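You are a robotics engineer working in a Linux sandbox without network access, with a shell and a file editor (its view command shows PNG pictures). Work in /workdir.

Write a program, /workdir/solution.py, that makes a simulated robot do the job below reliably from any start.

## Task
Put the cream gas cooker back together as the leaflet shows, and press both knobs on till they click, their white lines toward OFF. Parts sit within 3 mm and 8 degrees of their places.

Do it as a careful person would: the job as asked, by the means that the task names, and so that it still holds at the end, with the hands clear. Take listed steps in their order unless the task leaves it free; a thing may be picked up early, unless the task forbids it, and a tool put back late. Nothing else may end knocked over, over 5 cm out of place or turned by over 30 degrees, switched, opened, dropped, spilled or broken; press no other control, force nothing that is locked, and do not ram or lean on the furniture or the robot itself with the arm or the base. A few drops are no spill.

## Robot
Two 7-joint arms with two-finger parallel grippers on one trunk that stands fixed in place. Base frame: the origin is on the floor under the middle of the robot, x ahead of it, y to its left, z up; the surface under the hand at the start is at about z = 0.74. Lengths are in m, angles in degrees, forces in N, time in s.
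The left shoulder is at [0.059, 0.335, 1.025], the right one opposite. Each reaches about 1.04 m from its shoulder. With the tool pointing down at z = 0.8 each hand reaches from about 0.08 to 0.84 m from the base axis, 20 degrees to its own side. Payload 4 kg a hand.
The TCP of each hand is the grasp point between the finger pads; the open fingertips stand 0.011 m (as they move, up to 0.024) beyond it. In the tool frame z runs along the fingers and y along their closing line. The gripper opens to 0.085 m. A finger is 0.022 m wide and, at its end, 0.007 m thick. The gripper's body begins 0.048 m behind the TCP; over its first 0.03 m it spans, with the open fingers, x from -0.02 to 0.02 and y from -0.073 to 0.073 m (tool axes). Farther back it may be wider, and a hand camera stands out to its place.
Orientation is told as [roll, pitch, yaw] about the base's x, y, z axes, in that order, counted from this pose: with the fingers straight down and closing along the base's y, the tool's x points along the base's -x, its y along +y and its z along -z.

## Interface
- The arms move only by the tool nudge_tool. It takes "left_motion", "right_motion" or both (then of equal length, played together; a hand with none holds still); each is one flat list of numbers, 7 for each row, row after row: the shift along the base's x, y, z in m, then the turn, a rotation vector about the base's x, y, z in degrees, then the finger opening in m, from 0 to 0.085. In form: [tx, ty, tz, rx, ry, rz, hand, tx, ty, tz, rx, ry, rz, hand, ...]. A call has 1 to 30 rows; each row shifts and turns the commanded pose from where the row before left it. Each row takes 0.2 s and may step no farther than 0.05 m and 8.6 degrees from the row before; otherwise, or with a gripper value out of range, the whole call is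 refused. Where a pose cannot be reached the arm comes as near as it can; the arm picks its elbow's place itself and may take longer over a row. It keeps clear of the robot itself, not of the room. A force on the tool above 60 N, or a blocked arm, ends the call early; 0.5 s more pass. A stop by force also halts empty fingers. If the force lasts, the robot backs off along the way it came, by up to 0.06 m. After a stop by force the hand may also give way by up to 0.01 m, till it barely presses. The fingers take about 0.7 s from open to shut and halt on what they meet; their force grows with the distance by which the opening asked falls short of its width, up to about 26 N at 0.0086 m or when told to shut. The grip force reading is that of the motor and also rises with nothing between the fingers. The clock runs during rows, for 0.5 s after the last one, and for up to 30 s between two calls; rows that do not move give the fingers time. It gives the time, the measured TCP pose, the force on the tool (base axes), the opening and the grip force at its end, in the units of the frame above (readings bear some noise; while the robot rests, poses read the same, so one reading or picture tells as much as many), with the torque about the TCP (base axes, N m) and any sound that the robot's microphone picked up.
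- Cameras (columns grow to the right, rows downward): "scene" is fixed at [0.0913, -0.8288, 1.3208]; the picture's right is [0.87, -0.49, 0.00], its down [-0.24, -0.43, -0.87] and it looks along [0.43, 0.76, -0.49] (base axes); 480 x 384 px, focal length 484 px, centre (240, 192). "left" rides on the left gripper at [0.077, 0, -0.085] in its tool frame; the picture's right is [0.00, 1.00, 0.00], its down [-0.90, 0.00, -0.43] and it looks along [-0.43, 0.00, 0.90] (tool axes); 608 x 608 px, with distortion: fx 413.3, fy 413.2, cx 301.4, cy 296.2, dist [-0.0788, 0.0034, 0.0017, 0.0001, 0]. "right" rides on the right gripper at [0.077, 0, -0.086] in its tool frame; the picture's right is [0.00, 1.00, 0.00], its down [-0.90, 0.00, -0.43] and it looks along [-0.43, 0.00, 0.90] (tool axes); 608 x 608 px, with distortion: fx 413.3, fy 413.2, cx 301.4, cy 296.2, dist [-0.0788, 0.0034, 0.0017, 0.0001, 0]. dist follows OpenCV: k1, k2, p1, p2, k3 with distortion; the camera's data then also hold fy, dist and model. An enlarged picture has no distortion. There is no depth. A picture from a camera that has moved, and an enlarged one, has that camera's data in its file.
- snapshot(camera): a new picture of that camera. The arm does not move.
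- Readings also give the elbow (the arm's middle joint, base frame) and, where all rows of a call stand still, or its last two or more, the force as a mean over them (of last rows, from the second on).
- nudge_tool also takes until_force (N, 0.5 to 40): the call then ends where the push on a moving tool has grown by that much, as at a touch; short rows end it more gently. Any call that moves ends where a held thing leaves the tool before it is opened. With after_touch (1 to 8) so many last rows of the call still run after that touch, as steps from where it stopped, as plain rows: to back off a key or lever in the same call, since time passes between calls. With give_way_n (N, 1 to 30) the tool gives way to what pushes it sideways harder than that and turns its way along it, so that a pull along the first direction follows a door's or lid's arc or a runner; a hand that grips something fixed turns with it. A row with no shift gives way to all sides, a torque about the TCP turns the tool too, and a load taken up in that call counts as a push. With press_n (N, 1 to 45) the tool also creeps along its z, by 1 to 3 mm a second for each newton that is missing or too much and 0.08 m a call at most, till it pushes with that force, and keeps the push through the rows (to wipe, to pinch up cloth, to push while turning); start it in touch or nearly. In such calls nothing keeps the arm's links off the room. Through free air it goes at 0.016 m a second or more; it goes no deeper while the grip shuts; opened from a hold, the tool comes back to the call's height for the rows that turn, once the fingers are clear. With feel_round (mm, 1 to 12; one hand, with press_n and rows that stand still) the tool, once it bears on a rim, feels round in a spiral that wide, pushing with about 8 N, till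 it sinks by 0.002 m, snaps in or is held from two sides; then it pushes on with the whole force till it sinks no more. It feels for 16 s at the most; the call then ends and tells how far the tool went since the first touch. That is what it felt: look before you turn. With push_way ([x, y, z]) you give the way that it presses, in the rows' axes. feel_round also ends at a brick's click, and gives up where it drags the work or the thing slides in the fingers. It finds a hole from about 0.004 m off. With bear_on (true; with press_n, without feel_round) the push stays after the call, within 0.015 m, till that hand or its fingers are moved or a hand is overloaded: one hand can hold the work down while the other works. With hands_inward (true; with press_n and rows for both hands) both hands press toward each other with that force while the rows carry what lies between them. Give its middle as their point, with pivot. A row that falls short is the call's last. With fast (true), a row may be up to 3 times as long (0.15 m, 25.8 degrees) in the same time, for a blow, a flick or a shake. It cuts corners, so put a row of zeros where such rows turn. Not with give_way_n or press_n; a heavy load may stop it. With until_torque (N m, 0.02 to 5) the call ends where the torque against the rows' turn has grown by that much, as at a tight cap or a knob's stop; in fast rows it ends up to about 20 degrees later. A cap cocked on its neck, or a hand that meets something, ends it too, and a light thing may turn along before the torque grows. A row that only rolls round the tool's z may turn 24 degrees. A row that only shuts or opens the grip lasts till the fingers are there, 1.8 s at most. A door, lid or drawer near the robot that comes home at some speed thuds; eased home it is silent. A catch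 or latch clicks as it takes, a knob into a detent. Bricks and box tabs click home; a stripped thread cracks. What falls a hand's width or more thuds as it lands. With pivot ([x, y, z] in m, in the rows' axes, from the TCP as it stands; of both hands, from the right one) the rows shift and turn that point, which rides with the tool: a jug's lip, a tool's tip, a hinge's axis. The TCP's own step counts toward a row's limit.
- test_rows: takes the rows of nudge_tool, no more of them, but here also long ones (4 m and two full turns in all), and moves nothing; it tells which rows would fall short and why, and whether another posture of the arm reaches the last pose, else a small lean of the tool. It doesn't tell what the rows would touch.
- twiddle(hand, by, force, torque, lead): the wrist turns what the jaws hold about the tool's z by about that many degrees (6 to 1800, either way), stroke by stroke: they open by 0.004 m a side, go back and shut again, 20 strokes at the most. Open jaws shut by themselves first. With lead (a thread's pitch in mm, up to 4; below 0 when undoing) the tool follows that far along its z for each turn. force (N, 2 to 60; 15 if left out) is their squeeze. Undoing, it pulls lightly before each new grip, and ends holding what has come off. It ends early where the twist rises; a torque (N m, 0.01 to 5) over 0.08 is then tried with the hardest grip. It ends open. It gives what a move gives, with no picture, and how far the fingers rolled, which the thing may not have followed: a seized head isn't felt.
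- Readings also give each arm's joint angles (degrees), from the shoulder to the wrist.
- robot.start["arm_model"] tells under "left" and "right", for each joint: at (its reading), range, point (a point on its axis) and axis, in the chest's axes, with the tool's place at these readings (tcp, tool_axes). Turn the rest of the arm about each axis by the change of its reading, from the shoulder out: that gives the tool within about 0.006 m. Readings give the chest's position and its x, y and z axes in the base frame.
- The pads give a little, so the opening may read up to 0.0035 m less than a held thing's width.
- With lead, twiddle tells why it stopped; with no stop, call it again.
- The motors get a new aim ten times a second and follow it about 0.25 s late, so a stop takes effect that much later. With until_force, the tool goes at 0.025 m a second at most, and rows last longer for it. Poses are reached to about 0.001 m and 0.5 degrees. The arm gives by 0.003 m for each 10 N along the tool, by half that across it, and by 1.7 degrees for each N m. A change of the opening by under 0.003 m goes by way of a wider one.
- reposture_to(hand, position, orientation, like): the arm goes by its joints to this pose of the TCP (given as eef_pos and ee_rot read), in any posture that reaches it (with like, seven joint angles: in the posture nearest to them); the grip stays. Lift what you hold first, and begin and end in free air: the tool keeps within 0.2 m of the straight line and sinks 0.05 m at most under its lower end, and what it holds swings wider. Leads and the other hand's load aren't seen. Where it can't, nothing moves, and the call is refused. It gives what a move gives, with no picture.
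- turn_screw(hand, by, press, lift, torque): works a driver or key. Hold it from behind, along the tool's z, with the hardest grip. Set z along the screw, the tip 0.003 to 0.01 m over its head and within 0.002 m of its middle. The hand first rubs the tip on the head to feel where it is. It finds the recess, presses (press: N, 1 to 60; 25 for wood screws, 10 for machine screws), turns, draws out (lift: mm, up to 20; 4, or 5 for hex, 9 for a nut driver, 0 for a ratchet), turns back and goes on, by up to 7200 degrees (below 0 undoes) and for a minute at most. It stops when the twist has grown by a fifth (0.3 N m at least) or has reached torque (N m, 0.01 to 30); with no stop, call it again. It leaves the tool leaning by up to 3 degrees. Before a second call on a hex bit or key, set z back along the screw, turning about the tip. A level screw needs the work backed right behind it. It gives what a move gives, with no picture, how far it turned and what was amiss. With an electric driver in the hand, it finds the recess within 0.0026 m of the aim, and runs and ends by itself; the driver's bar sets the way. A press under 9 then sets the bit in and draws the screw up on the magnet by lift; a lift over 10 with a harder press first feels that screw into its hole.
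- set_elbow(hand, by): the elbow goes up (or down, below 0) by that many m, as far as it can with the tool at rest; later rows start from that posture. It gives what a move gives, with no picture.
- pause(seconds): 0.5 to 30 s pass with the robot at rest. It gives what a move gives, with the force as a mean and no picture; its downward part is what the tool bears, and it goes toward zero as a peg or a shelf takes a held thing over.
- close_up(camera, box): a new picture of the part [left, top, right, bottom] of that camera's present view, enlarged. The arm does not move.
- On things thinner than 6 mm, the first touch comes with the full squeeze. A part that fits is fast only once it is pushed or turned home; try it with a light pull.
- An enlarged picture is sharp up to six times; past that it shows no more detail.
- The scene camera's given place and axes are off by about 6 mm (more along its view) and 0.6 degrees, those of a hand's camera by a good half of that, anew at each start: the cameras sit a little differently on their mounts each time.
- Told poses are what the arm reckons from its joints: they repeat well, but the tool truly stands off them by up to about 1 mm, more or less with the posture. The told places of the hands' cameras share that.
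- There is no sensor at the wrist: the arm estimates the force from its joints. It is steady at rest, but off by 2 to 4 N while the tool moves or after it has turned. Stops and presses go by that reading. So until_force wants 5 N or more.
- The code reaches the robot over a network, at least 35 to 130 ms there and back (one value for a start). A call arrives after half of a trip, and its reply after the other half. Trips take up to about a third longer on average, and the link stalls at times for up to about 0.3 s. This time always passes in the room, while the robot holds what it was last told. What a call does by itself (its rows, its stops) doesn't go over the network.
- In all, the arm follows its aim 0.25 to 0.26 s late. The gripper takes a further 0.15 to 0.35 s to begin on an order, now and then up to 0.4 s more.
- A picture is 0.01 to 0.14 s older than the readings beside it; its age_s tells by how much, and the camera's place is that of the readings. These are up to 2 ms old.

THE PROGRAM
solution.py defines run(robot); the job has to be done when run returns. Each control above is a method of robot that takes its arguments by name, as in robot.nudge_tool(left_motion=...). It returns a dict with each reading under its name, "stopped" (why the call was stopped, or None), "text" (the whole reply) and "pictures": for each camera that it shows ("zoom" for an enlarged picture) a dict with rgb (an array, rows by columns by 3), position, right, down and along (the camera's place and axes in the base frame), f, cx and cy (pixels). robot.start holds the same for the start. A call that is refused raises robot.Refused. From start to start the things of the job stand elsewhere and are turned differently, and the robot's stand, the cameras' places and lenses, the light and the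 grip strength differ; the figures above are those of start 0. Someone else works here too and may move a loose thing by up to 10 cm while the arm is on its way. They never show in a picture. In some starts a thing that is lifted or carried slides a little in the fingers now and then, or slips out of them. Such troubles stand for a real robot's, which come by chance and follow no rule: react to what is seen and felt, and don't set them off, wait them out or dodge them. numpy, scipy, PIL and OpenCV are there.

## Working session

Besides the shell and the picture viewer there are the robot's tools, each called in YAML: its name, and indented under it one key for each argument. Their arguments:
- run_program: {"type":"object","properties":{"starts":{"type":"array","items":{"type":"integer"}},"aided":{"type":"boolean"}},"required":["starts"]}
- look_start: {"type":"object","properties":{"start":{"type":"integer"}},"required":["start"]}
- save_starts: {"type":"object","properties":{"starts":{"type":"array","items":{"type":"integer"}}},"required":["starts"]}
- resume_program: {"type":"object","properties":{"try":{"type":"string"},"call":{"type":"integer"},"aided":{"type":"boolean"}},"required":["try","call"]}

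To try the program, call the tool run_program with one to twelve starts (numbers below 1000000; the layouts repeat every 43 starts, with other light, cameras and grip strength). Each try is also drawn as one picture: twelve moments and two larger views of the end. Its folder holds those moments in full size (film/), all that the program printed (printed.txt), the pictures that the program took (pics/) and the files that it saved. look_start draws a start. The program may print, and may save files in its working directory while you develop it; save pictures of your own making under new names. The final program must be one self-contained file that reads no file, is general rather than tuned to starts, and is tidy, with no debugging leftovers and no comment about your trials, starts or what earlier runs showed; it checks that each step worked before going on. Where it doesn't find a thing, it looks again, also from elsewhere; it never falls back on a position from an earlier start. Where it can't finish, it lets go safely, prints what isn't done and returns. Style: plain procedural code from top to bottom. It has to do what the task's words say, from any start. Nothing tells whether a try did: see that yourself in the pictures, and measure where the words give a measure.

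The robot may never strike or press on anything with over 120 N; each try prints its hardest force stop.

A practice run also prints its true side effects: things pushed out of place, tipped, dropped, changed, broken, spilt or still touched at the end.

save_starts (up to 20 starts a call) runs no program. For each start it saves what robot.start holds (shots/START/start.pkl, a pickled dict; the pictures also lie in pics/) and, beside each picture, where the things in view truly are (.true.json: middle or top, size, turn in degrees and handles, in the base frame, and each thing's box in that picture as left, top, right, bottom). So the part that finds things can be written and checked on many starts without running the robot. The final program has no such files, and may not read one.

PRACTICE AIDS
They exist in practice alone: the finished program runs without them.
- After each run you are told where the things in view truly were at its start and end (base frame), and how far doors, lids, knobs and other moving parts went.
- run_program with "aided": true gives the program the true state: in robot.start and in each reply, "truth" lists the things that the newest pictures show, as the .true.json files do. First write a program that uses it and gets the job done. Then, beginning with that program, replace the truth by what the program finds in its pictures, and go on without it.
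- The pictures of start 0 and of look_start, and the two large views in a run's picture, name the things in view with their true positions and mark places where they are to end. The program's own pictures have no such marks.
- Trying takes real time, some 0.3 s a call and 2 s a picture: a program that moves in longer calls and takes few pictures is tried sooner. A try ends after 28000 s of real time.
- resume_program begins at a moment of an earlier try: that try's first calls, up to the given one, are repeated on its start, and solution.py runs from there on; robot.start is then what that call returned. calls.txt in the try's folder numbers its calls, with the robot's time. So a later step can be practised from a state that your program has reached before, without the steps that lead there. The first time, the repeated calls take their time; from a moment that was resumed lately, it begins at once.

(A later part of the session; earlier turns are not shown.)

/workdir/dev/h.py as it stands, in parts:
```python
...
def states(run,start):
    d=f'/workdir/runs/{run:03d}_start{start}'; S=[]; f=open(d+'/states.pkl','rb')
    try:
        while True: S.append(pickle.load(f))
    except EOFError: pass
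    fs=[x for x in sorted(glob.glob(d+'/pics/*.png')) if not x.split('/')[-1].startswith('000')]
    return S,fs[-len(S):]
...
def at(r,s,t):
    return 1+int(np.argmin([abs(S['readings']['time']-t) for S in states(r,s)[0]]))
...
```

View /workdir/dev/t.png

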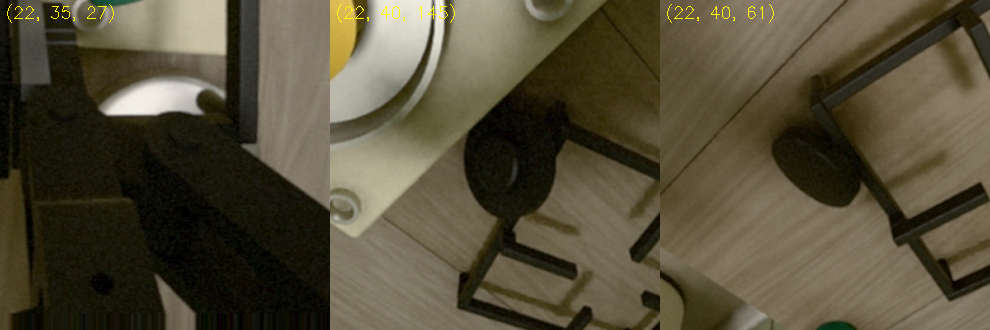

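```bash
cd /workdir/dev; awk '$1>970 && $1<995' ../runs/022_start35/log.txt | cut -c1-130; cat > t11.py <<'E'
from h import *
n=at(22,35,986.8); print(n, len(states(22,35)[0]), len(glob.glob('/workdir/runs/022_start35/pics/*.png')), states(22,35)[1][:3],states(22,35)[1][20:30])
E
python3 t11.py
```

```text
 971.3   | heard: snap
 971.3   DOWN [-0.1 -0.5 0.0 0.1 -0.0 0.2] [1.6, -2.4, 2.8] False ['snap']
 974.4   pic 120 right 0.05
 974.4   HOB [-0.0 0.0 -0.0 0.1 0.1 0.1] 0.95 0.08
 974.4   SEATED? knob [-0.1 -0.2 -0.1 -0.0 -0.0 8.8] 0.79 1.0
 980.3   at right [639.5 -57.1 1015.8 0.0 12.0 -90.0] J [ 19  45   0  44 -11  85  70]
 980.3   pic 121 right 0.0847
 980.3   HOB [0.3 0.2 0.0 0.2 -0.1 0.1] 0.71 0.29
 980.3   SEATED? pan support [0.4 -0.3 -0.4 -0.0 -0.0 0.3] 0.88 0.95
 980.3   HOB [-0.0 0.2 0.4 0.2 -0.1 0.1] 0.71 0.29
 980.3   SEATED? pan support [-0.7 -0.9 -0.3 0.0 -0.0 0.0] 0.87 0.63
 980.3 SEARCH ['knob', 'knob']
 983.3   at right [526.7 -140.3 1050.8 0.0 12.0 -90.0] J [ 13  24  -1  75 -11  77  76]
 983.3   pic 122 right 0.0847
 983.3   stray? knob [526.4 -82.5 798.0 -0.8 1.5 10.0] 1.0 6
 986.8   at right [506.6 -62.2 973.7 0.0 -18.0 -45.0] J [39 30 -2 81 20 68 85]
 986.8   pic 123 right 0.0847
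 986.8 !! stray knob [526.6 -82.3 797.5 -0.2 0.1 9.8] 0 0.98 4.2
 994.0   at right [555.2 -82.3 973.2 0.0 -18.0 -180.0] J [ 23  50   1  43  -8 102 -22]
 994.0   pic 124 right 0.0847
 994.0 !! stray knob [526.9 -82.9 815.7 -177.7 1.0 4.1] 177 0.85 -0.1
 994.0 PLAN knob [526.9 -82.9 815.7 -177.7 1.0 4.1] 4.4 False right 50 [522.3 -77.1 824.0 0.5 -27.5 -52.1] [573.7 -341.8 763.8 0.0
123 358 361 ['/workdir/runs/022_start35/pics/004_left.png', '/workdir/runs/022_start35/pics/007_left.png', '/workdir/runs/022_start35/pics/009_left.png'] ['/workdir/runs/022_start35/pics/081_left.png', '/workdir/runs/022_start35/pics/096_left.png', '/workdir/runs/022_start35/pics/098_left.png', '/workdir/runs/022_start35/pics/1001_left.png', '/workdir/runs/022_start35/pics/1007_left.png', '/workdir/runs/022_start35/pics/100_left.png', '/workdir/runs/022_start35/pics/1013_left.png', '/workdir/runs/022_start35/pics/1021_left.png', '/workdir/runs/022_start35/pics/1023_left.png', '/workdir/runs/022_start35/pics/1025_left.png']
```

```bash
cd /workdir/dev; wc -l sol.py; sed -n 1,420p sol.py
```

```text
1290 sol.py
"""Reassemble the gas cooker: drip rings, crowns, caps, pan supports, knobs.

Poses are 4 x 4 matrices. A thing's frame lies at the middle of its foot, the cooker's on its top
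between the burners. A hand's frame lies at the TCP, with z toward the wrist, y along the closing
line and the camera on the -x side. Shapes are written in mm, all else in m and degrees.
"""
import itertools
import re
from types import SimpleNamespace

import cv2
import numpy as np
from scipy.optimize import least_squares
from scipy.spatial.transform import Rotation

MM = 0.001
TABLE = 0.74
HOB = TABLE + 0.055
CARRY = HOB + 0.072
SIDE = {"left": 1, "right": -1}
CAMERA = np.array([-0.077, 0, 0.085])
SHOULDER = np.array([0.059, 0.329, 1.027])
UPPER_ARM, FOREARM, HAND = 0.42, 0.314, 0.31
PARKED = (0.38, 0.36, 1.02, 0, 0, 90)
SEARCH_SPOTS = [[(0, 0.36)], [(-0.19, 0.1)], [(0.17, 0.36), (-0.17, 0.36)],
                [(0.12, 0.08), (-0.03, 0.1), (0.32, 0.38), (0, 0.45)]]
PLAY = 0.018
TOO_MUCH = 10


# ---------------------------------------------------------------- poses

def pose(x=0.0, y=0.0, z=0.0, roll=0.0, pitch=0.0, yaw=0.0):
    T = np.eye(4)
    T[:3, :3] = Rotation.from_euler("xyz", [roll, pitch, yaw], degrees=True).as_matrix()
    T[:3, 3] = x, y, z
    return T


def numbers(T):
    """The inverse of pose(): x, y, z, roll, pitch, yaw."""
    angles = np.arctan2([T[2, 1], -T[2, 0], T[1, 0]], [T[2, 2], np.hypot(*T[:2, 0]), T[0, 0]])
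    return np.r_[T[:3, 3], np.degrees(angles)]


def offset(change):
    """The pose made of a shift and a rotation vector in radians."""
    T = np.eye(4)
    T[:3, :3] = Rotation.from_rotvec(change[3:6]).as_matrix()
    T[:3, 3] = change[:3]
    return T


def raised(T, height):
    T = T.copy()
    T[..., 2, 3] += height
    return T


def transform(T, points):
    return np.asarray(points) @ T[:3, :3].T + T[:3, 3]


def relative(frame, T):
    return np.linalg.solve(frame, T)


def tilt(T):
    return np.degrees(np.arccos(np.clip(T[2, 2], -1, 1)))


def apart(A, B):
    return np.linalg.norm(A[:2, 3] - B[:2, 3])


def unit(v):
    return v / np.maximum(np.linalg.norm(v, axis=-1, keepdims=True), 1e-12)


def wrap(angle, period=360):
    return (angle + period / 2) % period - period / 2


# ---------------------------------------------------------------- shapes
# An edge sample is four vectors: point, tangent, and the normals of the two faces that meet there.

def circle(radius, z, count=36):
    a = np.arange(count) * 2 * np.pi / count
    return np.c_[radius * np.cos(a), radius * np.sin(a), np.full(count, z)]


def grid(xs, ys, zs):
    return np.array(list(itertools.product(xs, ys, zs)), float)


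def turned_edges(profile, x=0, y=0):
    """Edge samples of a round body; its (r, z) profile runs outward, then up, then inward."""
    profile = np.array(profile, float)
    count = int(np.clip(3 * profile[:, 0].max(), 20, 72))
    runs = np.diff(profile, axis=0)
    normals = [circle(dz, -dr, count) for dr, dz in unit(runs)]
    tangent = np.cross([0, 0, 1], circle(1, 0, count))
    facet = tangent * np.tan(np.pi / count)
    samples = [np.stack([circle(r, z, count), tangent, a, b], 1)
               for (r, z), a, b in zip(profile[1:], normals, normals[1:])]
    for start, run, normal in zip(profile, runs, normals):
        steps = int(abs(run[1]) / 3)
        for k in range(steps):
            points = circle(*(start + run * (k + 0.5) / steps), count)
            samples.append(np.stack([points, circle(*unit(run), count), normal - facet, normal + facet], 1))
    samples = np.concatenate(samples)
    samples[:, 0] += x, y, 0
    return samples


def box_edges(box, rounding, spacing):
    low, high = np.array(box[0::2]) + 0.25 * rounding, np.array(box[1::2]) - 0.25 * rounding
    axes, samples = np.eye(3), []
    for (i, j, k), a, b in itertools.product([(0, 1, 2), (1, 2, 0), (2, 0, 1)], (-1, 1), (-1, 1)):
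        steps = int((high[i] - low[i]) / spacing)
        for step in range(steps):
            share = axes[i] * (step + 0.5) / steps + axes[j] * (a > 0) + axes[k] * (b > 0)
            samples.append([low + share * (high - low), axes[i], a * axes[j], b * axes[k]])
    return np.array(samples).reshape(-1, 4, 3)


def shape(colour, edges, inside, outside, boxes=(), tubes=(), creases=False, yaws=(0,), **sizes):
    """Boxes are (x0, x1, y0, y1, z0, z1), tubes (x, y, r0, r1, z0, z1). The points inside show
    the colour from above and those outside do not; creases tells whether inner edges show.
    A part is gripped across its width, with the fingertips down at the height tips."""
    edges = np.concatenate(edges)
    edges[:, 0] *= MM
    return dict(colour=colour, edges=edges, inside=np.vstack(inside) * MM, outside=np.vstack(outside) * MM,
                boxes=np.array(boxes) * MM, tubes=np.array(tubes) * MM, creases=creases, yaws=yaws,
                **{name: size * MM for name, size in sizes.items()})


def ring_shape():
    profile = [(20.7, 0), (55.5, 0), (58, 17.5), (55, 17.5), (52.3, 2), (20.7, 2), (20.7, 0)]
    return shape("sharp", [turned_edges(profile)], [circle(21, 2), circle(56, 18, 60)],
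                 [circle(11, 2), circle(31, 2), circle(66, 18)], tubes=[(0, 0, 20.7, 55, 0, 2), (0, 0, 55, 56, 0, 17.5)],
                 creases=True, radius=58, height=18, width=6, tips=4.4)


def crown_shape(radius, bore):
    profile = [(bore, 0), (radius, 0), (radius, 20), (bore, 20), (bore, 1.5), (bore + 1.5, 0)]
    return shape("brass", [turned_edges(profile)], [circle(radius - 5, 20)], [circle(radius + 9, 20)],
                 tubes=[(0, 0, bore, radius, 0, 20)], creases=True,
                 radius=radius, height=20, width=2 * radius, tips=4)


def cap_shape(radius, spigot):
    profile = [(0, 0), (spigot - 1.5, 0), (spigot, 1.5), (spigot, 7), (radius, 7), (radius, 13.8),
               (radius - 0.6, 14.8), (radius - 2, 15.4), (0, 16)]
    return shape("dark", [turned_edges(profile)], [circle(radius - 5, 16), circle(8, 16)], [circle(radius + 8, 16)],
                 tubes=[(0, 0, -1, spigot - 1, 0, 7), (0, 0, -radius, radius, 7, 14.8)],
                 radius=radius, height=16, width=2 * radius, tips=4.5, spigot=spigot)


def knob_shape(with_line):
    profile = [(0, 0), (8, 0), (16, 0), (15.9, 12), (15.2, 20.3), (14.7, 21.3), (13.2, 22), (0, 22)]
    line = box_edges((-14, -1.65, -1.3, 1.3, 22, 22.4), 0, 0.5)
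    edges = [turned_edges(profile), line[(line[:, 0, 2] > 22) & with_line]]
    return shape("green", edges, [circle(10, 22), circle(5, 22)], [circle(25, 22)], creases=with_line,
                 tubes=[(0, 0, -16, 16, 0, 12), (0, 0, -15, 15, 0, 21.5)], radius=16, height=22, width=32, tips=4)


def support_shape():
    bars = []
    for x0, x1, y0, y1, z0, z1 in [(65, 71, -71, 71, 22, 32), (65, 71, -3, 3, 31, 43), (23, 71, -3, 3, 42, 51)]:
        bars += [(x0, x1, y0, y1, z0, z1), (-x1, -x0, y0, y1, z0, z1),
                 (y0, y1, x0, x1, z0, z1), (y0, y1, -x1, -x0, z0, z1)]
    feet = list(itertools.product((-68, 68), repeat=2))
    edges = [box_edges(bar, 0.8, 6) for bar in bars]
    edges += [turned_edges([(0, 0), (2.5, 0), (3.8, 2), (3.8, 22)], x, y) for x, y in feet]
    quarters = [pose(yaw=yaw) for yaw in (0, 90, 180, 270)]
    inside = np.vstack([grid([68], range(-66, 67, 6), [29]), grid(range(27, 70, 4), [0], [48])])
    outside = np.vstack([grid([56, 80], [-48, -36, -24, 24, 36, 48], [29]), grid([25, 35, 45], [-12, 12], [48])])
    return shape("dark", edges, [transform(T, inside) for T in quarters], [transform(T, outside) for T in quarters],
                 boxes=bars, tubes=[(x, y, -4, 4, 1, 22) for x, y in feet], yaws=range(-45, 45, 6),
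                 radius=100, height=51, width=6, tips=38)


def cooker_shape():
    body = (-150, 85, -170, 170, -50, -1.8)
    edges, tubes = [box_edges(body, 2, 15)], []
    for y, stub in ((83, 15), (-83, 11)):
        edges.append(turned_edges([(20, 2), (20, 4.5), (18.5, 6), (stub, 6), (stub, 16), (stub - 2, 18),
                                   (stub - 4, 18), (stub - 4, 17)], 0, y))
        edges.append(turned_edges([(9, 1), (9, 3), (3, 3), (3, 13), (2, 14), (0, 14)], -113, y))
        tubes += [(0, y, -20, 19, 0, 5.5), (0, y, -stub, stub - 0.5, 0, 17),
                  (-113, y, -8, 8, 0, 2.5), (-113, y, -3, 3, 0, 13.5)]
        for dx, dy in itertools.product((-68, 68), repeat=2):
            edges.append(turned_edges([(10, 0), (9, 0), (9, 6), (6.8, 6), (6, 4.2)], dx, y + dy))
            tubes.append((dx, y + dy, 6.8, 9, 0, 6))
    inside = [grid(range(-140, 80, 12), [-160, 160], [0]), grid([-140, 76], range(-160, 161, 12), [0])]
    outside = [grid(range(-140, 80, 12), [-182, 182], [0]), grid([-161, 97], range(-160, 161, 12), [0])]
    return shape("pale", edges, inside, outside, [body], tubes, creases=True, yaws=range(-24, 25, 4), radius=230)


def leaflet_shape():
    """The card leans back from its lower edge, whose middle is the origin."""
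    inside = [grid([z / 2], np.linspace(-200, 200, 21), [z]) for z in (10, 50, 90)]
    outside = [grid([z / 2], [-240, -230, -220, 220, 230, 240], [z]) for z in (10, 50, 90)]
    outside.append(grid([-10], range(-200, 201, 10), [0]))
    return shape("pale", [np.zeros((0, 4, 3))], inside, outside, yaws=range(-21, 22, 3), radius=330,
                 boxes=[(z / 2 - 5, 195, -215, 215, 0, z + 10) for z in range(0, 270, 20)])


SHAPES = {"drip ring": ring_shape(), "large crown": crown_shape(28, 15.6), "small crown": crown_shape(22, 11.6),
          "large cap": cap_shape(30, 15), "small cap": cap_shape(24, 11), "pan support": support_shape(),
          "knob": knob_shape(False), "knob and line": knob_shape(True), "cooker": cooker_shape(), "leaflet": leaflet_shape()}

# The leaflet's steps in order: each part with its seat in the cooker's frame.
STEPS = [(kind, pose(x * MM, y * MM, z * MM)) for kind, x, y, z in [
    ("drip ring", 0, -83, 0), ("drip ring", 0, 83, 0), ("small crown", 0, -83, 6), ("large crown", 0, 83, 6),
    ("small cap", 0, -83, 19), ("large cap", 0, 83, 19), ("pan support", 0, 83, 0), ("pan support", 0, -83, 0),
    ("knob", -113, -83, 3), ("knob", -113, 83, 3)]]


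def distance(kind, T, points):
    """Signed distance of points from a thing that stands at T."""
    x, y, z = np.moveaxis((points - T[:3, 3]) @ T[:3, :3], -1, 0).astype(np.float32)
    gaps = [[np.maximum(x0 - x, x - x1), np.maximum(y0 - y, y - y1), np.maximum(z0 - z, z - z1)]
            for x0, x1, y0, y1, z0, z1 in SHAPES[kind]["boxes"].tolist()]
    for cx, cy, r0, r1, z0, z1 in SHAPES[kind]["tubes"].tolist():
        r = np.hypot(x - cx, y - cy)
        gaps.append([r0 - r, r - r1, np.maximum(z0 - z, z - z1)])
    gaps = np.array(gaps)
    return (np.linalg.norm(np.maximum(gaps, 0), axis=1) + np.minimum(gaps.max(1), 0)).min(0)


def middle_of(kind, T):
    return transform(T, (0, 0, SHAPES[kind]["height"] / 2))


def turned_over(kind):
    return pose(z=SHAPES[kind]["height"], roll=180)


def on_its_side(kind, slant=90):
    form = SHAPES[kind]
    return pose(z=form["radius"] * np.sin(np.radians(slant)), pitch=slant) @ pose(z=-form["height"] / 2)


def fingertip(opening):
    """How far the fingertips stand beyond the TCP; they swing on links."""
    return np.sqrt(0.05715 ** 2 - (opening / 2 - 0.0055) ** 2) - 0.0326


def hand_blocks(opening):
    """The hand as blocks, each given by its lower and its upper rectangle (x0, x1, y0, y1, z)."""
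    y, z = opening / 2 / MM, -fingertip(opening) / MM
    finger = np.array([[(-11, 11, y, y + 7.5, z), (-11, 11, y, y + 7.5, z + 38)],
                       [(-8, 8, y + 7, y + 14, z + 5), (-8, 8, y + 7, y + 15, z + 38)],
                       [(-14, 14, y, y + 18, z + 36), (-14, 14, y, y + 31, z + 46)],
                       [(-19, 19, y, y + 14, z + 41), (-19, 19, 6, 22, 80)],
                       [(-14, 14, y + 10, y + 33, z + 46), (-14, 14, 38, 64 + y / 4, 72 + y * 0.6)]])
    body = [[(-20, 20, -26, 26, 48), (-20, 20, -45, 45, 85)],
            [(-38, 58, -40, 40, 85), (-45, 58, -45, 45, 135)],
            [(-80, 46, -46, 46, 135), (-46, 46, -46, 46, 310)],
            [(-102, -56, -21, 21, 78), (-106, -50, -21, 21, 125)]]
    return np.concatenate([finger, finger * (1, 1, -1, -1, 1), body]) * MM


def block_points(block, counts=(2, 2, 2)):
    return np.vstack([grid(np.linspace(x0, x1, counts[0]), np.linspace(y0, y1, counts[1]), [z])
                      for x0, x1, y0, y1, z in np.linspace(*block, counts[2])])


# ---------------------------------------------------------------- pictures

def project(view, points):
    x, y, depth = np.moveaxis((points - view["pose"][:3, 3]) @ view["pose"][:3, :3], -1, 0)
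    depth = np.maximum(depth, np.hypot(x, y) / 1.6 + 1e-9)
    x, y = x / depth, y / depth
    k1, k2, p1, p2, k3 = view["dist"]
    r2 = x * x + y * y
    gain = 1 + r2 * (k1 + r2 * (k2 + r2 * k3))
    bent = [x * gain + 2 * p1 * x * y + p2 * (r2 + 2 * x * x), y * gain + 2 * p2 * x * y + p1 * (r2 + 2 * y * y)]
    return np.stack(bent, -1) * view["focal"] + view["centre"]


def sample(image, pixels):
    found = cv2.remap(image, np.float32(pixels).reshape(len(pixels), -1, 2), None, cv2.INTER_LINEAR)
    return found.reshape(pixels.shape[:-1] + image.shape[2:])


def make_view(picture, mount, hand_pose, opening):
    """A picture with its camera, its colour measures and a mask of what the hand leaves free."""
    told = pose(*picture["position"])
    told[:3, :3] = Rotation.from_matrix(np.transpose([picture[k] for k in ("right", "down", "along")])).as_matrix()
    rgb = cv2.GaussianBlur(np.float32(picture["rgb"]), (0, 0), 0.8)
    r, g, b = np.moveaxis(np.log(rgb + 6), -1, 0)
    light, yellow = (r + g + b) / 3, (r + g) / 2 - b
    sharp = 10 * cv2.GaussianBlur(np.minimum(np.hypot(*np.gradient(light)), 0.12), (0, 0), 1.5)
    view = dict(told=told, pose=told @ mount, hand=hand_pose, dist=picture.get("dist", np.zeros(5)),
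                focal=np.array([picture["f"], picture.get("fy", picture["f"])]),
                centre=np.array([picture["cx"], picture["cy"]]) - 0.5,
                rgb=rgb, dark=-light, brass=yellow + 0.4 * light, green=2.5 * (g - r), sharp=sharp,
                pale=0.6 * light - 3 * (r - g) - 0.7 * yellow)
    free = np.ones(light.shape, np.uint8)
    for block in hand_blocks(opening)[:11]:
        corners = project(view, transform(hand_pose, block_points(block)))
        cv2.fillConvexPoly(free, cv2.convexHull(np.int32(corners)), 0)
    view["free"] = np.float32(cv2.erode(free, np.ones((11, 11)), borderValue=0))
    for colour in ("dark", "brass", "green", "sharp", "pale"):
        view[colour] -= np.median(view[colour][free > 0])
    return view


def edges_in_view(view, kind, T, hiders):
    """A thing's edge samples that a view shows: points, tangents, outward ways, whether they are
    its outline, and their share of those that a free view would show."""
    edges = SHAPES[kind]["edges"]
    eye = relative(T, view["pose"])[:3, 3]
    sight = unit(eye - edges[:, 0])
    facing = np.einsum("nij,nj->ni", edges[:, 2:], sight)
    rim = facing.prod(1) < 0
    crease = (facing.min(1) > 0.15) & (np.einsum("ni,ni->n", edges[:, 2], edges[:, 3]) < 0.75)
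    keep = rim | (crease & SHAPES[kind]["creases"])
    edges, sight, rim = edges[keep], sight[keep], rim[keep]
    outward = unit(edges[:, 2] + edges[:, 3])
    rays = sight[:, None] * np.r_[1:12:1.5, 12:90:3][:, None] * MM
    long_rays = sight[:, None] * np.r_[4:140:4, 140:320:30][:, None] * MM
    starts = (edges[:, 0] + outward * 0.8 * MM)[:, None]
    outline = rim & (distance(kind, np.eye(4), starts - rays).min(1) > 0)
    keep = (distance(kind, np.eye(4), starts + rays).min(1) > 0) & (outline | SHAPES[kind]["creases"])
    total = keep.sum()
    keep &= sample(view["free"], project(view, transform(T, edges[:, 0]))) > 0.99
    for other, place in hiders:
        if apart(T, place) < SHAPES[kind]["radius"] + SHAPES[other]["radius"] + 0.06:
            keep[keep] = distance(other, place, transform(T, (starts + long_rays)[keep])).min(1) > 1.2 * MM
    return edges[keep, 0], edges[keep, 1], outward[keep], outline[keep], keep.sum() / max(total, 1)


def match_edges(view, kind, T, samples, reach, frame):
    """Look across each sample, up to reach pixels, for an edge in the picture. Gives the offsets,
    whether there is one, and how the offsets change as the thing shifts and turns in a frame."""
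    points, tangents, outward, outline, _ = samples
    pixels = project(view, transform(T, points))
    slopes = (project(view, transform(T, points[:, None] + np.eye(3) * 1e-4)) - pixels[:, None]) / 1e-4
    across = unit(np.einsum("ni,nij->nj", tangents, slopes))[:, ::-1] * (1, -1)
    across *= np.where(np.einsum("ni,nij,nj->n", outward, slopes, across) < 0, -1, 1)[:, None]
    steps = np.arange(-reach - 2.5, reach + 2.6, 0.5)
    lines = pixels[:, None] + steps[:, None] * across[:, None]
    rgb, colour = sample(view["rgb"], lines), sample(view[SHAPES[kind]["colour"]], lines)
    contrast = np.linalg.norm(rgb[:, 6:-2] - rgb[:, 2:-6], axis=2)
    before, peak, after = contrast[:, :-2], contrast[:, 1:-1], contrast[:, 2:]
    drop = colour[:, 1:-9] - colour[:, 9:-1]
    strength = peak / (rgb[:, 5:-5].mean(2) + 25)
    if SHAPES[kind]["colour"] in ("dark", "brass", "green"):
        strength = np.where(outline[:, None], drop / 2, strength)
    merit = np.sqrt(np.maximum(strength, 0)) * (strength > 0.07) * (peak >= before) * (peak > after)
    merit = merit * np.exp(-(steps[5:-5] / reach) ** 2) * (sample(view["free"], lines)[:, 5:-5] > 0)
    best = np.arange(len(points)), merit.argmax(1)
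    bend = np.minimum(before[best] + after[best] - 2 * peak[best], -1e-6)
    offsets = steps[5:-5][best[1]] + np.clip(0.25 * (before[best] - after[best]) / bend, -0.25, 0.25)
    inner = relative(frame, T)
    by_shift = np.einsum("nij,nj->ni", slopes, across) @ inner[:3, :3].T
    return offsets, merit[best] > 0, np.c_[by_shift, np.cross(transform(inner, points), by_shift)]


# How far a fit may stray from its guess: x, y, z in m, then turns about them in radians.
FLAT = np.array([0.02, 0.02, 1e-5, 1e-5, 1e-5, 0.2])
NEAR = np.array([0.002, 0.002, 0.001, 0.005, 0.005, 0.01])
ROUGH = np.array([0.01, 0.01, 0.01, 0.02, 0.02, 0.1])
FREE = np.array([0.03, 0.03, 0.04, 0.3, 0.3, 0.3])
IN_HAND = np.array([0.004, 0.0015, 0.004, 0.03, 0.03, 0.05])


def fit(views, kind, guess, freedom, hiders=(), reach=12, frame=None):
    """Draw a thing's edges onto those in the views, moving it in a frame (an upright one, if none is
    given). Gives its pose, the share of the edges in view that match, and the largest share of the
    thing that a view shows."""
    frame = pose(*guess[:3, 3]) if frame is None else frame
    change, T, match, shown = np.zeros(6), guess, 0.0, 0.0
    for step, span in enumerate(np.maximum(np.round(np.geomspace(reach, 1.2, 10)), 2)):
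        if step % 4 == 0:
            samples = [edges_in_view(view, kind, T, hiders) for view in views]
            shown = max(s[4] for s in samples)
        found = [match_edges(view, kind, T, s, span, frame @ offset(change))
                 for view, s in zip(views, samples) if len(s[0]) > 12]
        if not found:
            return guess, 0.0, 0.0
        offsets, valid, slopes = (np.concatenate(column) for column in zip(*found))
        match = np.mean(valid & (abs(offsets) < 1))
        if step == 5 and valid.mean() < 0.4:
            break
        update = np.zeros(6)
        for scale in (span / 2, span / 4, span / 5):
            weighted = slopes.T * valid / (1 + ((offsets - slopes @ update) / scale) ** 2) ** 2 / (2 * scale) ** 2
            update = np.linalg.solve(weighted @ slopes + np.diag(freedom ** -2.0),
                                     weighted @ offsets - change / freedom ** 2)
        change += update
        T = frame @ offset(change) @ relative(frame, guess)
    return T, match, shown


def candidates(views, form, level, count, beyond=0.0):
    """The likeliest poses of a shape that stands at a height, going by its colour from above."""
    cell = 0.003
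    xs, ys = np.arange(0.12, 1.1, cell), np.arange(-0.69, 0.69, cell)
    marks = np.vstack([form["inside"], form["outside"]])
    weights = np.r_[[1 / len(form["inside"])] * len(form["inside"]), [-1 / len(form["outside"])] * len(form["outside"])]
    half = int(np.hypot(*marks[:, :2].T).max() / cell) + 1
    scores = np.zeros((len(form["yaws"]), len(xs), len(ys)))
    for z in np.unique(marks[:, 2]):
        plane = np.stack(np.meshgrid(xs, ys, [level + z], indexing="ij"), -1)[:, :, 0]
        total, cover = 0, 0
        for view in views:
            pixels, colour = project(view, plane), np.clip(view[form["colour"]], -0.8, 1.2)
            total, cover = total + sample(colour * view["free"], pixels), cover + sample(view["free"], pixels)
        for score, yaw in zip(scores, form["yaws"]):
            kernel, here = np.zeros((2 * half + 1,) * 2, np.float32), marks[:, 2] == z
            cells = np.round(transform(pose(yaw=yaw), marks[here])[:, :2] / cell).astype(int) + half
            np.add.at(kernel, tuple(cells.T), weights[here])
            score += cv2.filter2D(total / np.maximum(cover, 1), -1, kernel, borderType=cv2.BORDER_CONSTANT)
    scores[:, xs < beyond] = 0
    found = []
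```

```bash
cd /workdir/dev; sed -n 420,860p sol.py
```

```text
    found = []
    while len(found) < count and scores.max() > 0.12:
        k, i, j = np.unravel_index(scores.argmax(), scores.shape)
        found.append(pose(xs[i], ys[j], level, yaw=form["yaws"][k]))
        scores[:, max(i - 7, 0):i + 8, max(j - 7, 0):j + 8] = 0
    return found


def shades(view, T, rings):
    """The logarithm of red, green and blue along circles (r, z) round a part's axis, every 3 degrees."""
    points = np.stack([circle(r, z, 120) for r, z in rings]) * MM
    return np.log(6 + sample(view["rgb"], project(view, transform(T, points))))


def wrong_way_round(view, kind, T):
    """Whether a crown's ports, a cap's spigot or a knob's line show at the other end than the pose has them."""
    form, eye = SHAPES[kind], relative(T, view["pose"])[:3, 3]
    if "crown" in kind:
        facing = (circle(1, 0, 120) * unit(eye - circle(form["radius"], 0.01, 120))).sum(1)
        side = facing > max(0.18, 0.6 * facing.max())
        light = shades(view, T, [(form["radius"] / MM, z) for z in (15, 5)])[..., 0]
        upper, lower = abs(light - (np.roll(light, 2, 1) + np.roll(light, -2, 1)) / 2)
        return side.sum() > 15 and (lower - upper)[side].mean() > 0.04
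    if "cap" in kind and abs(unit(eye)[2]) > 0.5:
        light = shades(view, T, [(form["spigot"] / MM + r, 22.5 * (eye[2] > 0)) for r in np.arange(-6, 7, 0.5)])
        light = cv2.blur(light[..., :2].reshape(len(light), 10, -1).mean(2), (1, 3))
        shadow = (light[:-12] + light[12:]) / 2 - light[6:-6]
        return (np.median(shadow.max(0)) > 0.11) == (eye[2] > 0)
    return kind == "knob" and turn_to_line(view, T @ turned_over(kind)) is not None


def turn_to_line(view, T):
    """A knob's pose turned so that its white line points along -x, or None if no line shows."""
    red = shades(view, T, [(r, 22.4) for r in (5, 7, 9, 11)])[..., 0].mean(0)
    white = red - np.maximum(np.roll(red, 9), np.roll(red, -9))
    if white.max() < 0.25 or unit(relative(T, view["pose"])[:3, 3])[2] < 0.3:
        return None
    near = white.argmax() + np.arange(-8, 9)
    weights = np.maximum(white[near % 120] - white.max() / 2, 0)
    return T @ pose(yaw=3 * np.average(near, weights=weights) + 180)


def best_fit(views, kind, guesses, freedom, hiders=(), reach=12, frame=None, enough=0.8):
    """The first fit that matches well enough, else the best. A knob's takes in its line.
    A fit that has the part the wrong way round counts for little."""
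    fits = []
    for guess in guesses:
        T, match, shown = fit(views, kind, guess, freedom, hiders, reach, frame)
        if kind == "knob" and match > 0.4:
            facing = [unit(relative(T, view["pose"])[:3, 3])[2] for view in views]
            turned = turn_to_line(views[np.argmax(facing)], T)
            if turned is not None:
                T, match, shown = fit(views, "knob and line", turned, np.r_[freedom[:5], 0.2], hiders, 5, frame)
            elif max(facing) > 0.5:
                match *= 0.3
        match *= 1 - 0.7 * np.mean([wrong_way_round(view, kind, T) for view in views])
        fits.append((T, match, shown))
        if match > enough:
            break
    return max(fits, key=lambda found: found[1])


# ---------------------------------------------------------------- reach and clearance

def mirrored(hand, poses):
    """The right arm is the mirror image of the left one, with the same joint readings."""
    mirror = np.diag([1, SIDE[hand], 1, 1])
    return mirror @ poses @ mirror


def postures(hand, poses):
    """Joint angles that reach hand poses with the elbow straight up, out of the way of walls."""
    poses = mirrored(hand, poses)
    x, y, z = (poses[:, :3, 3] + HAND * poses[:, :3, 2] - SHOULDER).T
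    elbow = np.arccos(np.clip((x * x + y * y + z * z - UPPER_ARM ** 2 - FOREARM ** 2) / (2 * UPPER_ARM * FOREARM), -1, 1))
    lean = np.arctan2(np.hypot(x, y), z) - np.arctan2(FOREARM * np.sin(elbow), UPPER_ARM + FOREARM * np.cos(elbow))
    heading = np.arctan2(y, x)
    forearm = Rotation.from_euler("ZY", np.c_[heading, lean + elbow])
    wrist = (forearm.inv() * Rotation.from_matrix(poses[:, :3, :3] * (1, -1, -1))).as_euler("ZYZ")
    return np.degrees(np.c_[-heading, lean, np.zeros(len(poses)), elbow, wrist])


def hand_poses(hand, joints):
    upper = Rotation.from_euler("ZYZ", joints[:, :3] * (-1, 1, 1), degrees=True)
    forearm = upper * Rotation.from_euler("Y", joints[:, 3:4], degrees=True)
    wrist = forearm * Rotation.from_euler("ZYZ", joints[:, 4:], degrees=True)
    poses = np.tile(np.eye(4), (len(joints), 1, 1))
    poses[:, :3, :3] = wrist.as_matrix() * (1, -1, -1)
    poses[:, :3, 3] = SHOULDER + upper.apply([0, 0, UPPER_ARM]) + forearm.apply([0, 0, FOREARM]) + wrist.apply([0, 0, HAND])
    return mirrored(hand, poses)


def after_descent(joints, height):
    """The postures in which straight descents end; the arm makes them with the least joint motion."""
    for _ in range(3):
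        poses = hand_poses("left", (joints[:, None] + np.eye(8, 7) * 0.001).reshape(-1, 7)).reshape(-1, 8, 16)
        per_height = np.linalg.pinv((poses[:, :7] - poses[:, 7:]) / 0.001, 1e-3)[:, 11]
        joints = joints - per_height * height / 3
    return joints


def slack(joints):
    """About how many degrees the arm has to spare in each posture."""
    _, _, _, elbow, twist, bend, roll = joints.T
    return np.min([0.7 * (elbow - 16), 142 - elbow, 130 - abs(twist), 114 - bend, bend - 10, 170 - abs(roll)], 0)


def hand_points(opening):
    return np.vstack([block_points(block, (3, 3, 4)) for block in hand_blocks(opening)])


def clearance(things, poses, points):
    """For each hand pose, how near its points come to the things and the table, up to 0.03 m."""
    points = np.einsum("nij,kj->nki", poses[:, :3, :3], points) + poses[:, None, :3, 3]
    gaps = np.minimum(5 * (points[..., 2] - TABLE), 0.03)
    for kind, T in things:
        near = (abs(points - T[:3, 3]) < SHAPES[kind]["radius"] + 0.04).all(-1)
        gaps[near] = np.minimum(gaps[near], distance(kind, T, points[near]))
    return gaps.min(1)


def overhang(world, hand, joints, points):
    """For each posture, how far hand or elbow stand out to the side of the table, where a wall may be."""
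    across = SIDE[hand] * relative(world.cooker, hand_poses(hand, joints))[:, 1]
    heading, lean = np.radians(joints[:, :2].T)
    elbow = SHOULDER[1] - UPPER_ARM * np.sin(heading) * np.sin(lean) - max(SIDE[hand] * world.cooker[1, 3], 0)
    return np.maximum(np.maximum((across[:, :3] @ points.T + across[:, 3:]).max(1), elbow + 0.085) - 0.485, 0)


def strain(world, hand, poses, points, things, least=0.002, descent=0.0):
    """A cost for each hand pose, reached from so far above; TOO_MUCH or more where it is out of reach
    or too near to something, the parked arm included."""
    costs, above = np.full(len(poses), 2.0 * TOO_MUCH), raised(poses, descent)
    spare = np.minimum(slack(postures(hand, poses)), slack(postures(hand, above)))
    inward = -SIDE[hand] * poses[:, 1]
    good = (spare > 0) & (inward[:, 3] + np.maximum(HAND * inward[:, 2], -0.05) < PARKED[1] - 0.22)
    if good.any():
        joints = after_descent(postures(hand, above[good]), descent)
        gap = np.min([clearance(things, raised(poses[good], up), points) for up in {0, descent / 5, descent}], 0)
        costs[good] = (np.maximum(1 - np.minimum(spare[good], slack(joints)) / 15, 0) ** 2
                       + 3 * np.maximum(1 - gap / 0.013, 0) ** 2 + TOO_MUCH * (gap < least)
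                       + (overhang(world, hand, joints, points) / 0.007) ** 2)
    return costs


def obstacles(world, but=None):
    return [thing for thing in [("cooker", world.cooker)] + world.fixed + world.loose if thing is not but]


# ---------------------------------------------------------------- moving

def note(world, reply):
    world.readings.update(reply)
    world.heard += re.findall(r"snap|click|pop", " ".join(re.findall(r"heard: (.*)", reply["text"])))
    for line in reply["text"].split("\n"):  #DBG
        if re.search("heard|reach|stopped|back", line) and "as much as was asked" not in line: log(world, "  |", line[:200], *([mm(tool(world, world.busy))] if "left the" in line else []))  #DBG


def tool(world, hand):
    return pose(*world.readings[hand + "_eef_pos"], *world.readings[hand + "_ee_rot"])


def width(world, hand):
    return world.readings[hand + "_gripper_width"]


def holding(world, hand):
    return world.opening[hand] == 0 and width(world, hand) > 0.0015


def arrived(world, hand, goal):
    miss = abs(numbers(relative(goal, tool(world, hand))))
    return not world.readings["stopped"] and miss[:3].max() < 0.008 and miss[3:].max() < 3


def straight(world, hand, goal, step=0.02, **options):
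    """Take the hand along a straight line, so far in each row. Tells whether it got there."""
    start = tool(world, hand)
    shift = goal[:3, 3] - start[:3, 3]
    turn = Rotation.from_matrix(goal[:3, :3] @ start[:3, :3].T).as_rotvec(degrees=True)
    count = int(np.clip(np.ceil(max(np.linalg.norm(shift) / step, np.linalg.norm(turn) / 5)), 2, 30))
    row = [*(shift / count).tolist(), *(turn / count).tolist(), world.opening[hand]]
    note(world, world.robot.nudge_tool(**{hand + "_motion": row * count}, **options))
    return arrived(world, hand, goal)


def set_grip(world, hand, opening):
    world.opening[hand] = opening
    note(world, world.robot.nudge_tool(**{hand + "_motion": [0, 0, 0, 0, 0, 0, opening] * 2}))


def rise(world, hand, points):
    """Lift the hand till its points are above all that stands on the table or the cooker."""
    here = tool(world, hand)
    height = CARRY - transform(here, points)[:, 2].min()
    if height > 0.005:
        straight(world, hand, raised(here, height))


def route(world, hand, goal, points):
    """Stops on a free way to the goal, for an arm that goes from each to the next by its joints.
    A load stays well over the table."""
    start, end = np.array(world.readings[hand + "_joint angles"]), postures(hand, goal[None])[0]
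    first, middle = tool(world, hand), hand_poses(hand, (start + end)[None] / 2)[0]
    ways = [[goal]]
    for back, up in [(0, 0.04), (0.1, 0.02), (0.2, 0.02), (0.1, 0.08)]:
        near, half, far = (pose(-min(back, max(T[0, 3] - 0.42, 0)), 0, up) @ T for T in (first, middle, goal))
        inward = pose(0, -SIDE[hand] * 0.08)
        ways += [[half, goal], [near, far, goal], [inward @ half, goal], [inward @ near, inward @ far, goal]]

    def cost(stops):
        corners = np.vstack([start, postures(hand, np.array(stops))])
        joints = np.vstack([np.linspace(a, b, int(abs(b - a).max() / 8) + 8)[1:] for a, b in zip(corners, corners[1:])])
        poses = hand_poses(hand, joints)
        near_edge = np.maximum(world.cooker[0, 3] - 0.12 - poses[:, 0, 3], 0).sum() * holding(world, hand)
        return (len(poses) / 30 + 3 * near_edge + max(5 - slack(corners[1:]).min(), 0)
                + overhang(world, hand, joints, points).max() / 0.005
                + (1 - clearance(obstacles(world), poses, points).min() / 0.03) ** 2 * 4)

    return min(ways, key=cost)


def swing_to(world, hand, goal, splits=2):
    """Take the arm to a pose by its joints; a way that it refuses is split in two."""
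    target, joints = numbers(goal).tolist(), postures(hand, goal[None])
    try:
        note(world, world.robot.reposture_to(hand=hand, position=target[:3], orientation=target[3:], like=joints[0].tolist()))
    except world.robot.Refused:
        log(world, "!! refused", __import__("sys").exc_info()[1], mm(goal))  #DBG
        middle = hand_poses(hand, (joints + world.readings[hand + "_joint angles"]) / 2)[0]
        return splits > 0 and all(swing_to(world, hand, stop, splits - 1) for stop in (middle, goal))
    log(world, "  at", hand, mm(goal), "J", np.int32(world.readings[hand + "_joint angles"]), *([] if arrived(world, hand, goal) else ["FAILED", mm(tool(world, hand))]))  #DBG
    return arrived(world, hand, goal)


def travel(world, hand, goal, opening, load=np.zeros((0, 3))):
    """Take the hand, with the points of its load, through free air. Tells whether it got there."""
    if world.busy not in (None, hand):
        park(world)
    world.busy = hand
    for _ in range(2):
        rise(world, hand, np.vstack([hand_points(width(world, hand)), load]))
        if opening != world.opening[hand]:
            set_grip(world, hand, opening)
        if len(load) and not holding(world, hand):
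            return False
        stops = route(world, hand, goal, np.vstack([hand_points(width(world, hand)), load]))
        if all(swing_to(world, hand, stop) for stop in stops):
            return True
    return False


def park(world):
    """Take the busy hand out of the way."""
    hand = world.busy
    travel(world, hand, mirrored(hand, pose(*PARKED)), world.opening[hand])
    world.busy = None


# ---------------------------------------------------------------- looking

def snapshot(world, hand):
    reply = world.robot.snapshot(camera=hand)
    note(world, reply)
    world.npic = getattr(world, "npic", 0) + 1  #DBG
    log(world, "  pic", world.npic, hand, width(world, hand))  #DBG
    dump(world, hand)  #DBG
    return make_view(reply["pictures"][hand], world.mount[hand], tool(world, hand), width(world, hand))


def look_at(world, target, span, slant, yaw, hand=None):
    """A list with a view of a point from about that far, that slanted and with the hand about that
    far turned outward; it is empty if the hand can't get there."""
    hand = hand or ("left" if target[1] > world.cooker[1, 3] else "right")
    options = list(itertools.product((span, span - 0.06), range(0, 51, 10), range(0, 360, 15)))
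    sight = np.array([np.sin(np.radians(12)), 0, -np.cos(np.radians(12))])
    poses = np.array([pose(*target, 0, 12 - s, SIDE[hand] * y) @ pose(*(-CAMERA - d * sight)) for d, s, y in options])
    cost = np.array([(span - d) / 0.1 + abs(s - slant) / 20 + abs(wrap(y - yaw)) / 45 for d, s, y in options])
    cost += strain(world, hand, poses, hand_points(0.085), obstacles(world), 0.025)
    cost[poses[:, 2, 3] < CARRY + 0.01] = TOO_MUCH
    if cost.min() < TOO_MUCH and travel(world, hand, poses[cost.argmin()], 0.085):
        return [snapshot(world, hand)]
    return []


def fit_cooker(view, guess):
    guesses = [guess @ pose(*shift) for shift in np.vstack([np.zeros(3), np.eye(3), -np.eye(3)]) * 0.014]
    return best_fit([view], "cooker", guesses, ROUGH, reach=36, enough=0.65)


def find_cooker(world):
    """Find the cooker in the first pictures, or else in pictures from other places."""
    views = [make_view(world.robot.start["pictures"][hand], np.eye(4), tool(world, hand), 0.085) for hand in SIDE]
    for hand, x in [(None, None)] + list(itertools.product(SIDE, (0.4, 0.55))):
        if hand and travel(world, hand, pose(x, SIDE[hand] * 0.1, 1.08, yaw=SIDE[hand] * 20), 0.085):
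            views = [snapshot(world, hand)]
        for guess in candidates(views, SHAPES["cooker"], HOB, 3):
            T, match, shown = max((fit_cooker(view, guess) for view in views), key=lambda found: found[1] * found[2])
            if match > 0.5 and shown > 0.4:
                world.cooker = pose(*T[:2, 3], HOB, yaw=numbers(T)[5])
                return True
    return False


def calibrate(world, hand, views):
    """Work out how the hand's camera sits, from views of the cooker. Tells whether they agree."""
    marks, seen = grid([-0.113, -0.068, 0, 0.068], [-0.15, -0.083, 0, 0.083, 0.15], [0.008]), []
    for view in views:
        T, match, shown = fit_cooker(view, world.cooker)
        log(world, "  cooker", mm(T), round(match, 2), round(shown, 2))  #DBG
        pixels = project(view, transform(T, marks))
        free = sample(view["free"], pixels) > 0
        if match > 0.5 and shown > 0.5:
            seen.append((view, marks[free], pixels[free]))
    if len(seen) < 3:
        return False

    def misses(x):
        cooker = pose(x[6], x[7], HOB, yaw=x[8])
        rows = [project(dict(view, pose=view["told"] @ offset(x)), transform(cooker, points)) - pixels
                for view, points, pixels in seen]
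        return np.r_[np.vstack(rows).ravel(), x[:3] / 0.004, x[3:6] / 0.006]

    result = least_squares(misses, np.r_[np.zeros(6), numbers(world.cooker)[[0, 1, 5]]], loss="soft_l1", x_scale="jac")
    log(world, "CAL", hand, np.round(result.x[:3] * 1000, 1), np.round(np.degrees(result.x[3:6]), 2), np.round(result.x[6:], 4), result.fun.std().round(2))  #DBG
    world.mount[hand] = offset(result.x)
    world.cooker = pose(*result.x[6:8], HOB, yaw=result.x[8])
    for view in views:
        view["pose"] = view["told"] @ world.mount[hand]
    return np.median(abs(result.fun)) < 1


def study_cooker(world):
    """Look at the cooker from several sides with each hand, calibrate, and find the leaflet behind it."""
    all_views, places = [], []
    for hand, side in SIDE.items():
        views = []
        for x, y, span, slant, yaw in [(-0.03, 0, 0.27, 0, 170), (-0.03, 0.03, 0.32, 10, 90), (0.05, 0.05, 0.36, 40, 0),
                                       (-0.03, 0, 0.3, 20, 30), (-0.03, 0, 0.25, 10, 135), (-0.03, 0, 0.25, 10, 60)]:
            views += look_at(world, transform(world.cooker, (x, side * y, 0)), span, slant, yaw, hand)
            if len(views) >= 3 and calibrate(world, hand, views):
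                break
        else:
            return False
        all_views += views
        places.append(numbers(world.cooker))
    world.cooker = pose(*np.mean(places, 0))
    world.fixed = [("leaflet", T) for T in candidates(all_views, SHAPES["leaflet"], TABLE, 1, world.cooker[0, 3] + 0.11)]
    log(world, "LEAFLET", [mm(relative(world.cooker, T @ pose(0.0965))) for _, T in world.fixed])  #DBG
    return True


def looks_like(view, kind, T):
    """Whether the colour at a pose is that of the part, and not that of another."""
    form = SHAPES[kind]
    inside, outside = (project(view, transform(T, form[side])) for side in ("inside", "outside"))
    inside, outside = (pixels[sample(view["free"], pixels) > 0.5] for pixels in (inside, outside))
    if min(len(inside), len(outside)) < 8:
        return False
    own, brass, green = (np.median(sample(view[colour], inside)) for colour in (form["colour"], "brass", "green"))
    return (own > np.percentile(sample(view[form["colour"]], outside), 35) + 0.2
            and (form["colour"] != "dark" or (brass < 0.3 and green < 0.7)))


def locate(world, view, kind, guess):
    """Fit a loose part whose height and tilt are known. Gives its pose and how well it matches:
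    0 if it is not there, None if the view can't tell."""
    hiders = [thing for thing in obstacles(world) if np.linalg.norm(thing[1][:3, 3] - guess[:3, 3]) > 0.015]
    T, match, shown = best_fit([view], kind, [pose(d, d) @ guess for d in (0, 0.003, -0.003)], FLAT, hiders)
    if match < 0.62 and shown > 0.75 and kind.endswith(("crown", "cap")):
        T, match, shown = best_fit([view], kind, [T, guess @ turned_over(kind)], FLAT, hiders)
    if shown < (0.55 if SHAPES[kind]["radius"] > 0.05 else 0.75) or unit(view["pose"][:3, 3] - T[:3, 3])[2] < 0.7:
        return guess, None
    if match > 0.45: log(world, "    loc", kind, mm(T), round(match, 2), round(shown, 2), looks_like(view, kind, T))  #DBG
    if not looks_like(view, kind, T):
        return guess, 0
    if match > 0.62:
        return T, match
    return guess, None if match > 0.35 and apart(T, guess) < 0.004 else 0


def take_stock(world, view):
    """Bring the list of loose parts up to date with what a view shows."""
    old = world.loose  #DBG
    found = [(kind, *locate(world, view, kind, T)) for kind, T in world.loose]
    found = [part for part in found if part[2] != 0]
    world.loose = [(kind, T) for kind, T, _ in found]
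    for kind in dict(due(world)):
        for guess in candidates([view], SHAPES[kind], TABLE, 4):
            if all(apart(guess, T) > 0.015 for _, T, match in found if match and match > 0.8):
                T, match = locate(world, view, kind, guess)
                found += [(kind, T, match)] if match else []
    world.loose = []
    for kind, T, _ in sorted(found, key=lambda part: -(part[2] or 0)):
        if all(apart(T, other) > 0.02 for _, other in world.loose):
            world.loose.append((kind, T))
    for tag, A, B in (("  GONE", old, world.loose), ("  NEW", world.loose, old)):  #DBG
        for k, T in A:  #DBG
            if not any(k == k2 and apart(T, T2) < 0.004 for k2, T2 in B): log(world, tag, k, mm(T))  #DBG


def leaning(angle):
    return [pose(roll=angle), pose(roll=-angle), pose(pitch=angle), pose(pitch=-angle)]


def lying_ways(kind):
    """The poses in which a part may come to lie on a point of a surface."""
    if SHAPES[kind]["radius"] > 0.05:
        return [pose()] + leaning(15) + leaning(32)
    return [pose(), turned_over(kind)] + [pose(yaw=yaw) @ on_its_side(kind) for yaw in range(0, 360, 45)]


def hover_gap(world, kind, T):
    """How far a part at T would float above what is under it; below 0 if it would be sunk in."""
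    points = transform(T, SHAPES[kind]["edges"][:, 0])
    return min([points[:, 2].min() - TABLE] + [distance(*thing, points).min() for thing in obstacles(world)])


def is_new(world, kind, T):
    """Whether no known part of about this size lies at T."""
    return all(np.linalg.norm(middle_of(kind, T) - middle_of(other, place)) > 0.008 for other, place in obstacles(world)
               if abs(SHAPES[other]["radius"] - SHAPES[kind]["radius"]) < 0.01)


def fit_any_way(world, views, kind, spots, reach):
    """The best fit of a part with its middle near one of the spots, whichever way up it lies."""
    def rated(guess, spot):
        T, match, shown = best_fit(views, kind, [guess], FREE, obstacles(world), reach, spot)
        match *= min(2 * shown, 1) * any(looks_like(view, kind, T) for view in views) * is_new(world, kind, T)
        return T, match, match - abs(hover_gap(world, kind, T)) * 5 * len(views) ** 2 - tilt(T) / 5000

    fits = [rated(spot @ pose(*-middle_of(kind, way)) @ way, spot) for spot in spots for way in lying_ways(kind)]
    for count in (3, 1):
        for T, match, _ in sorted(fits, key=lambda found: -found[1])[:count]:
            middle = pose(*middle_of(kind, T))
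            if 0.25 < match < 0.9:
                fits += [rated(middle @ lean @ relative(middle, T), middle) for lean in [pose()] + leaning(14)]
    return max(fits, key=lambda found: found[2])[:2]


def find_stray(world, view, kind):
```

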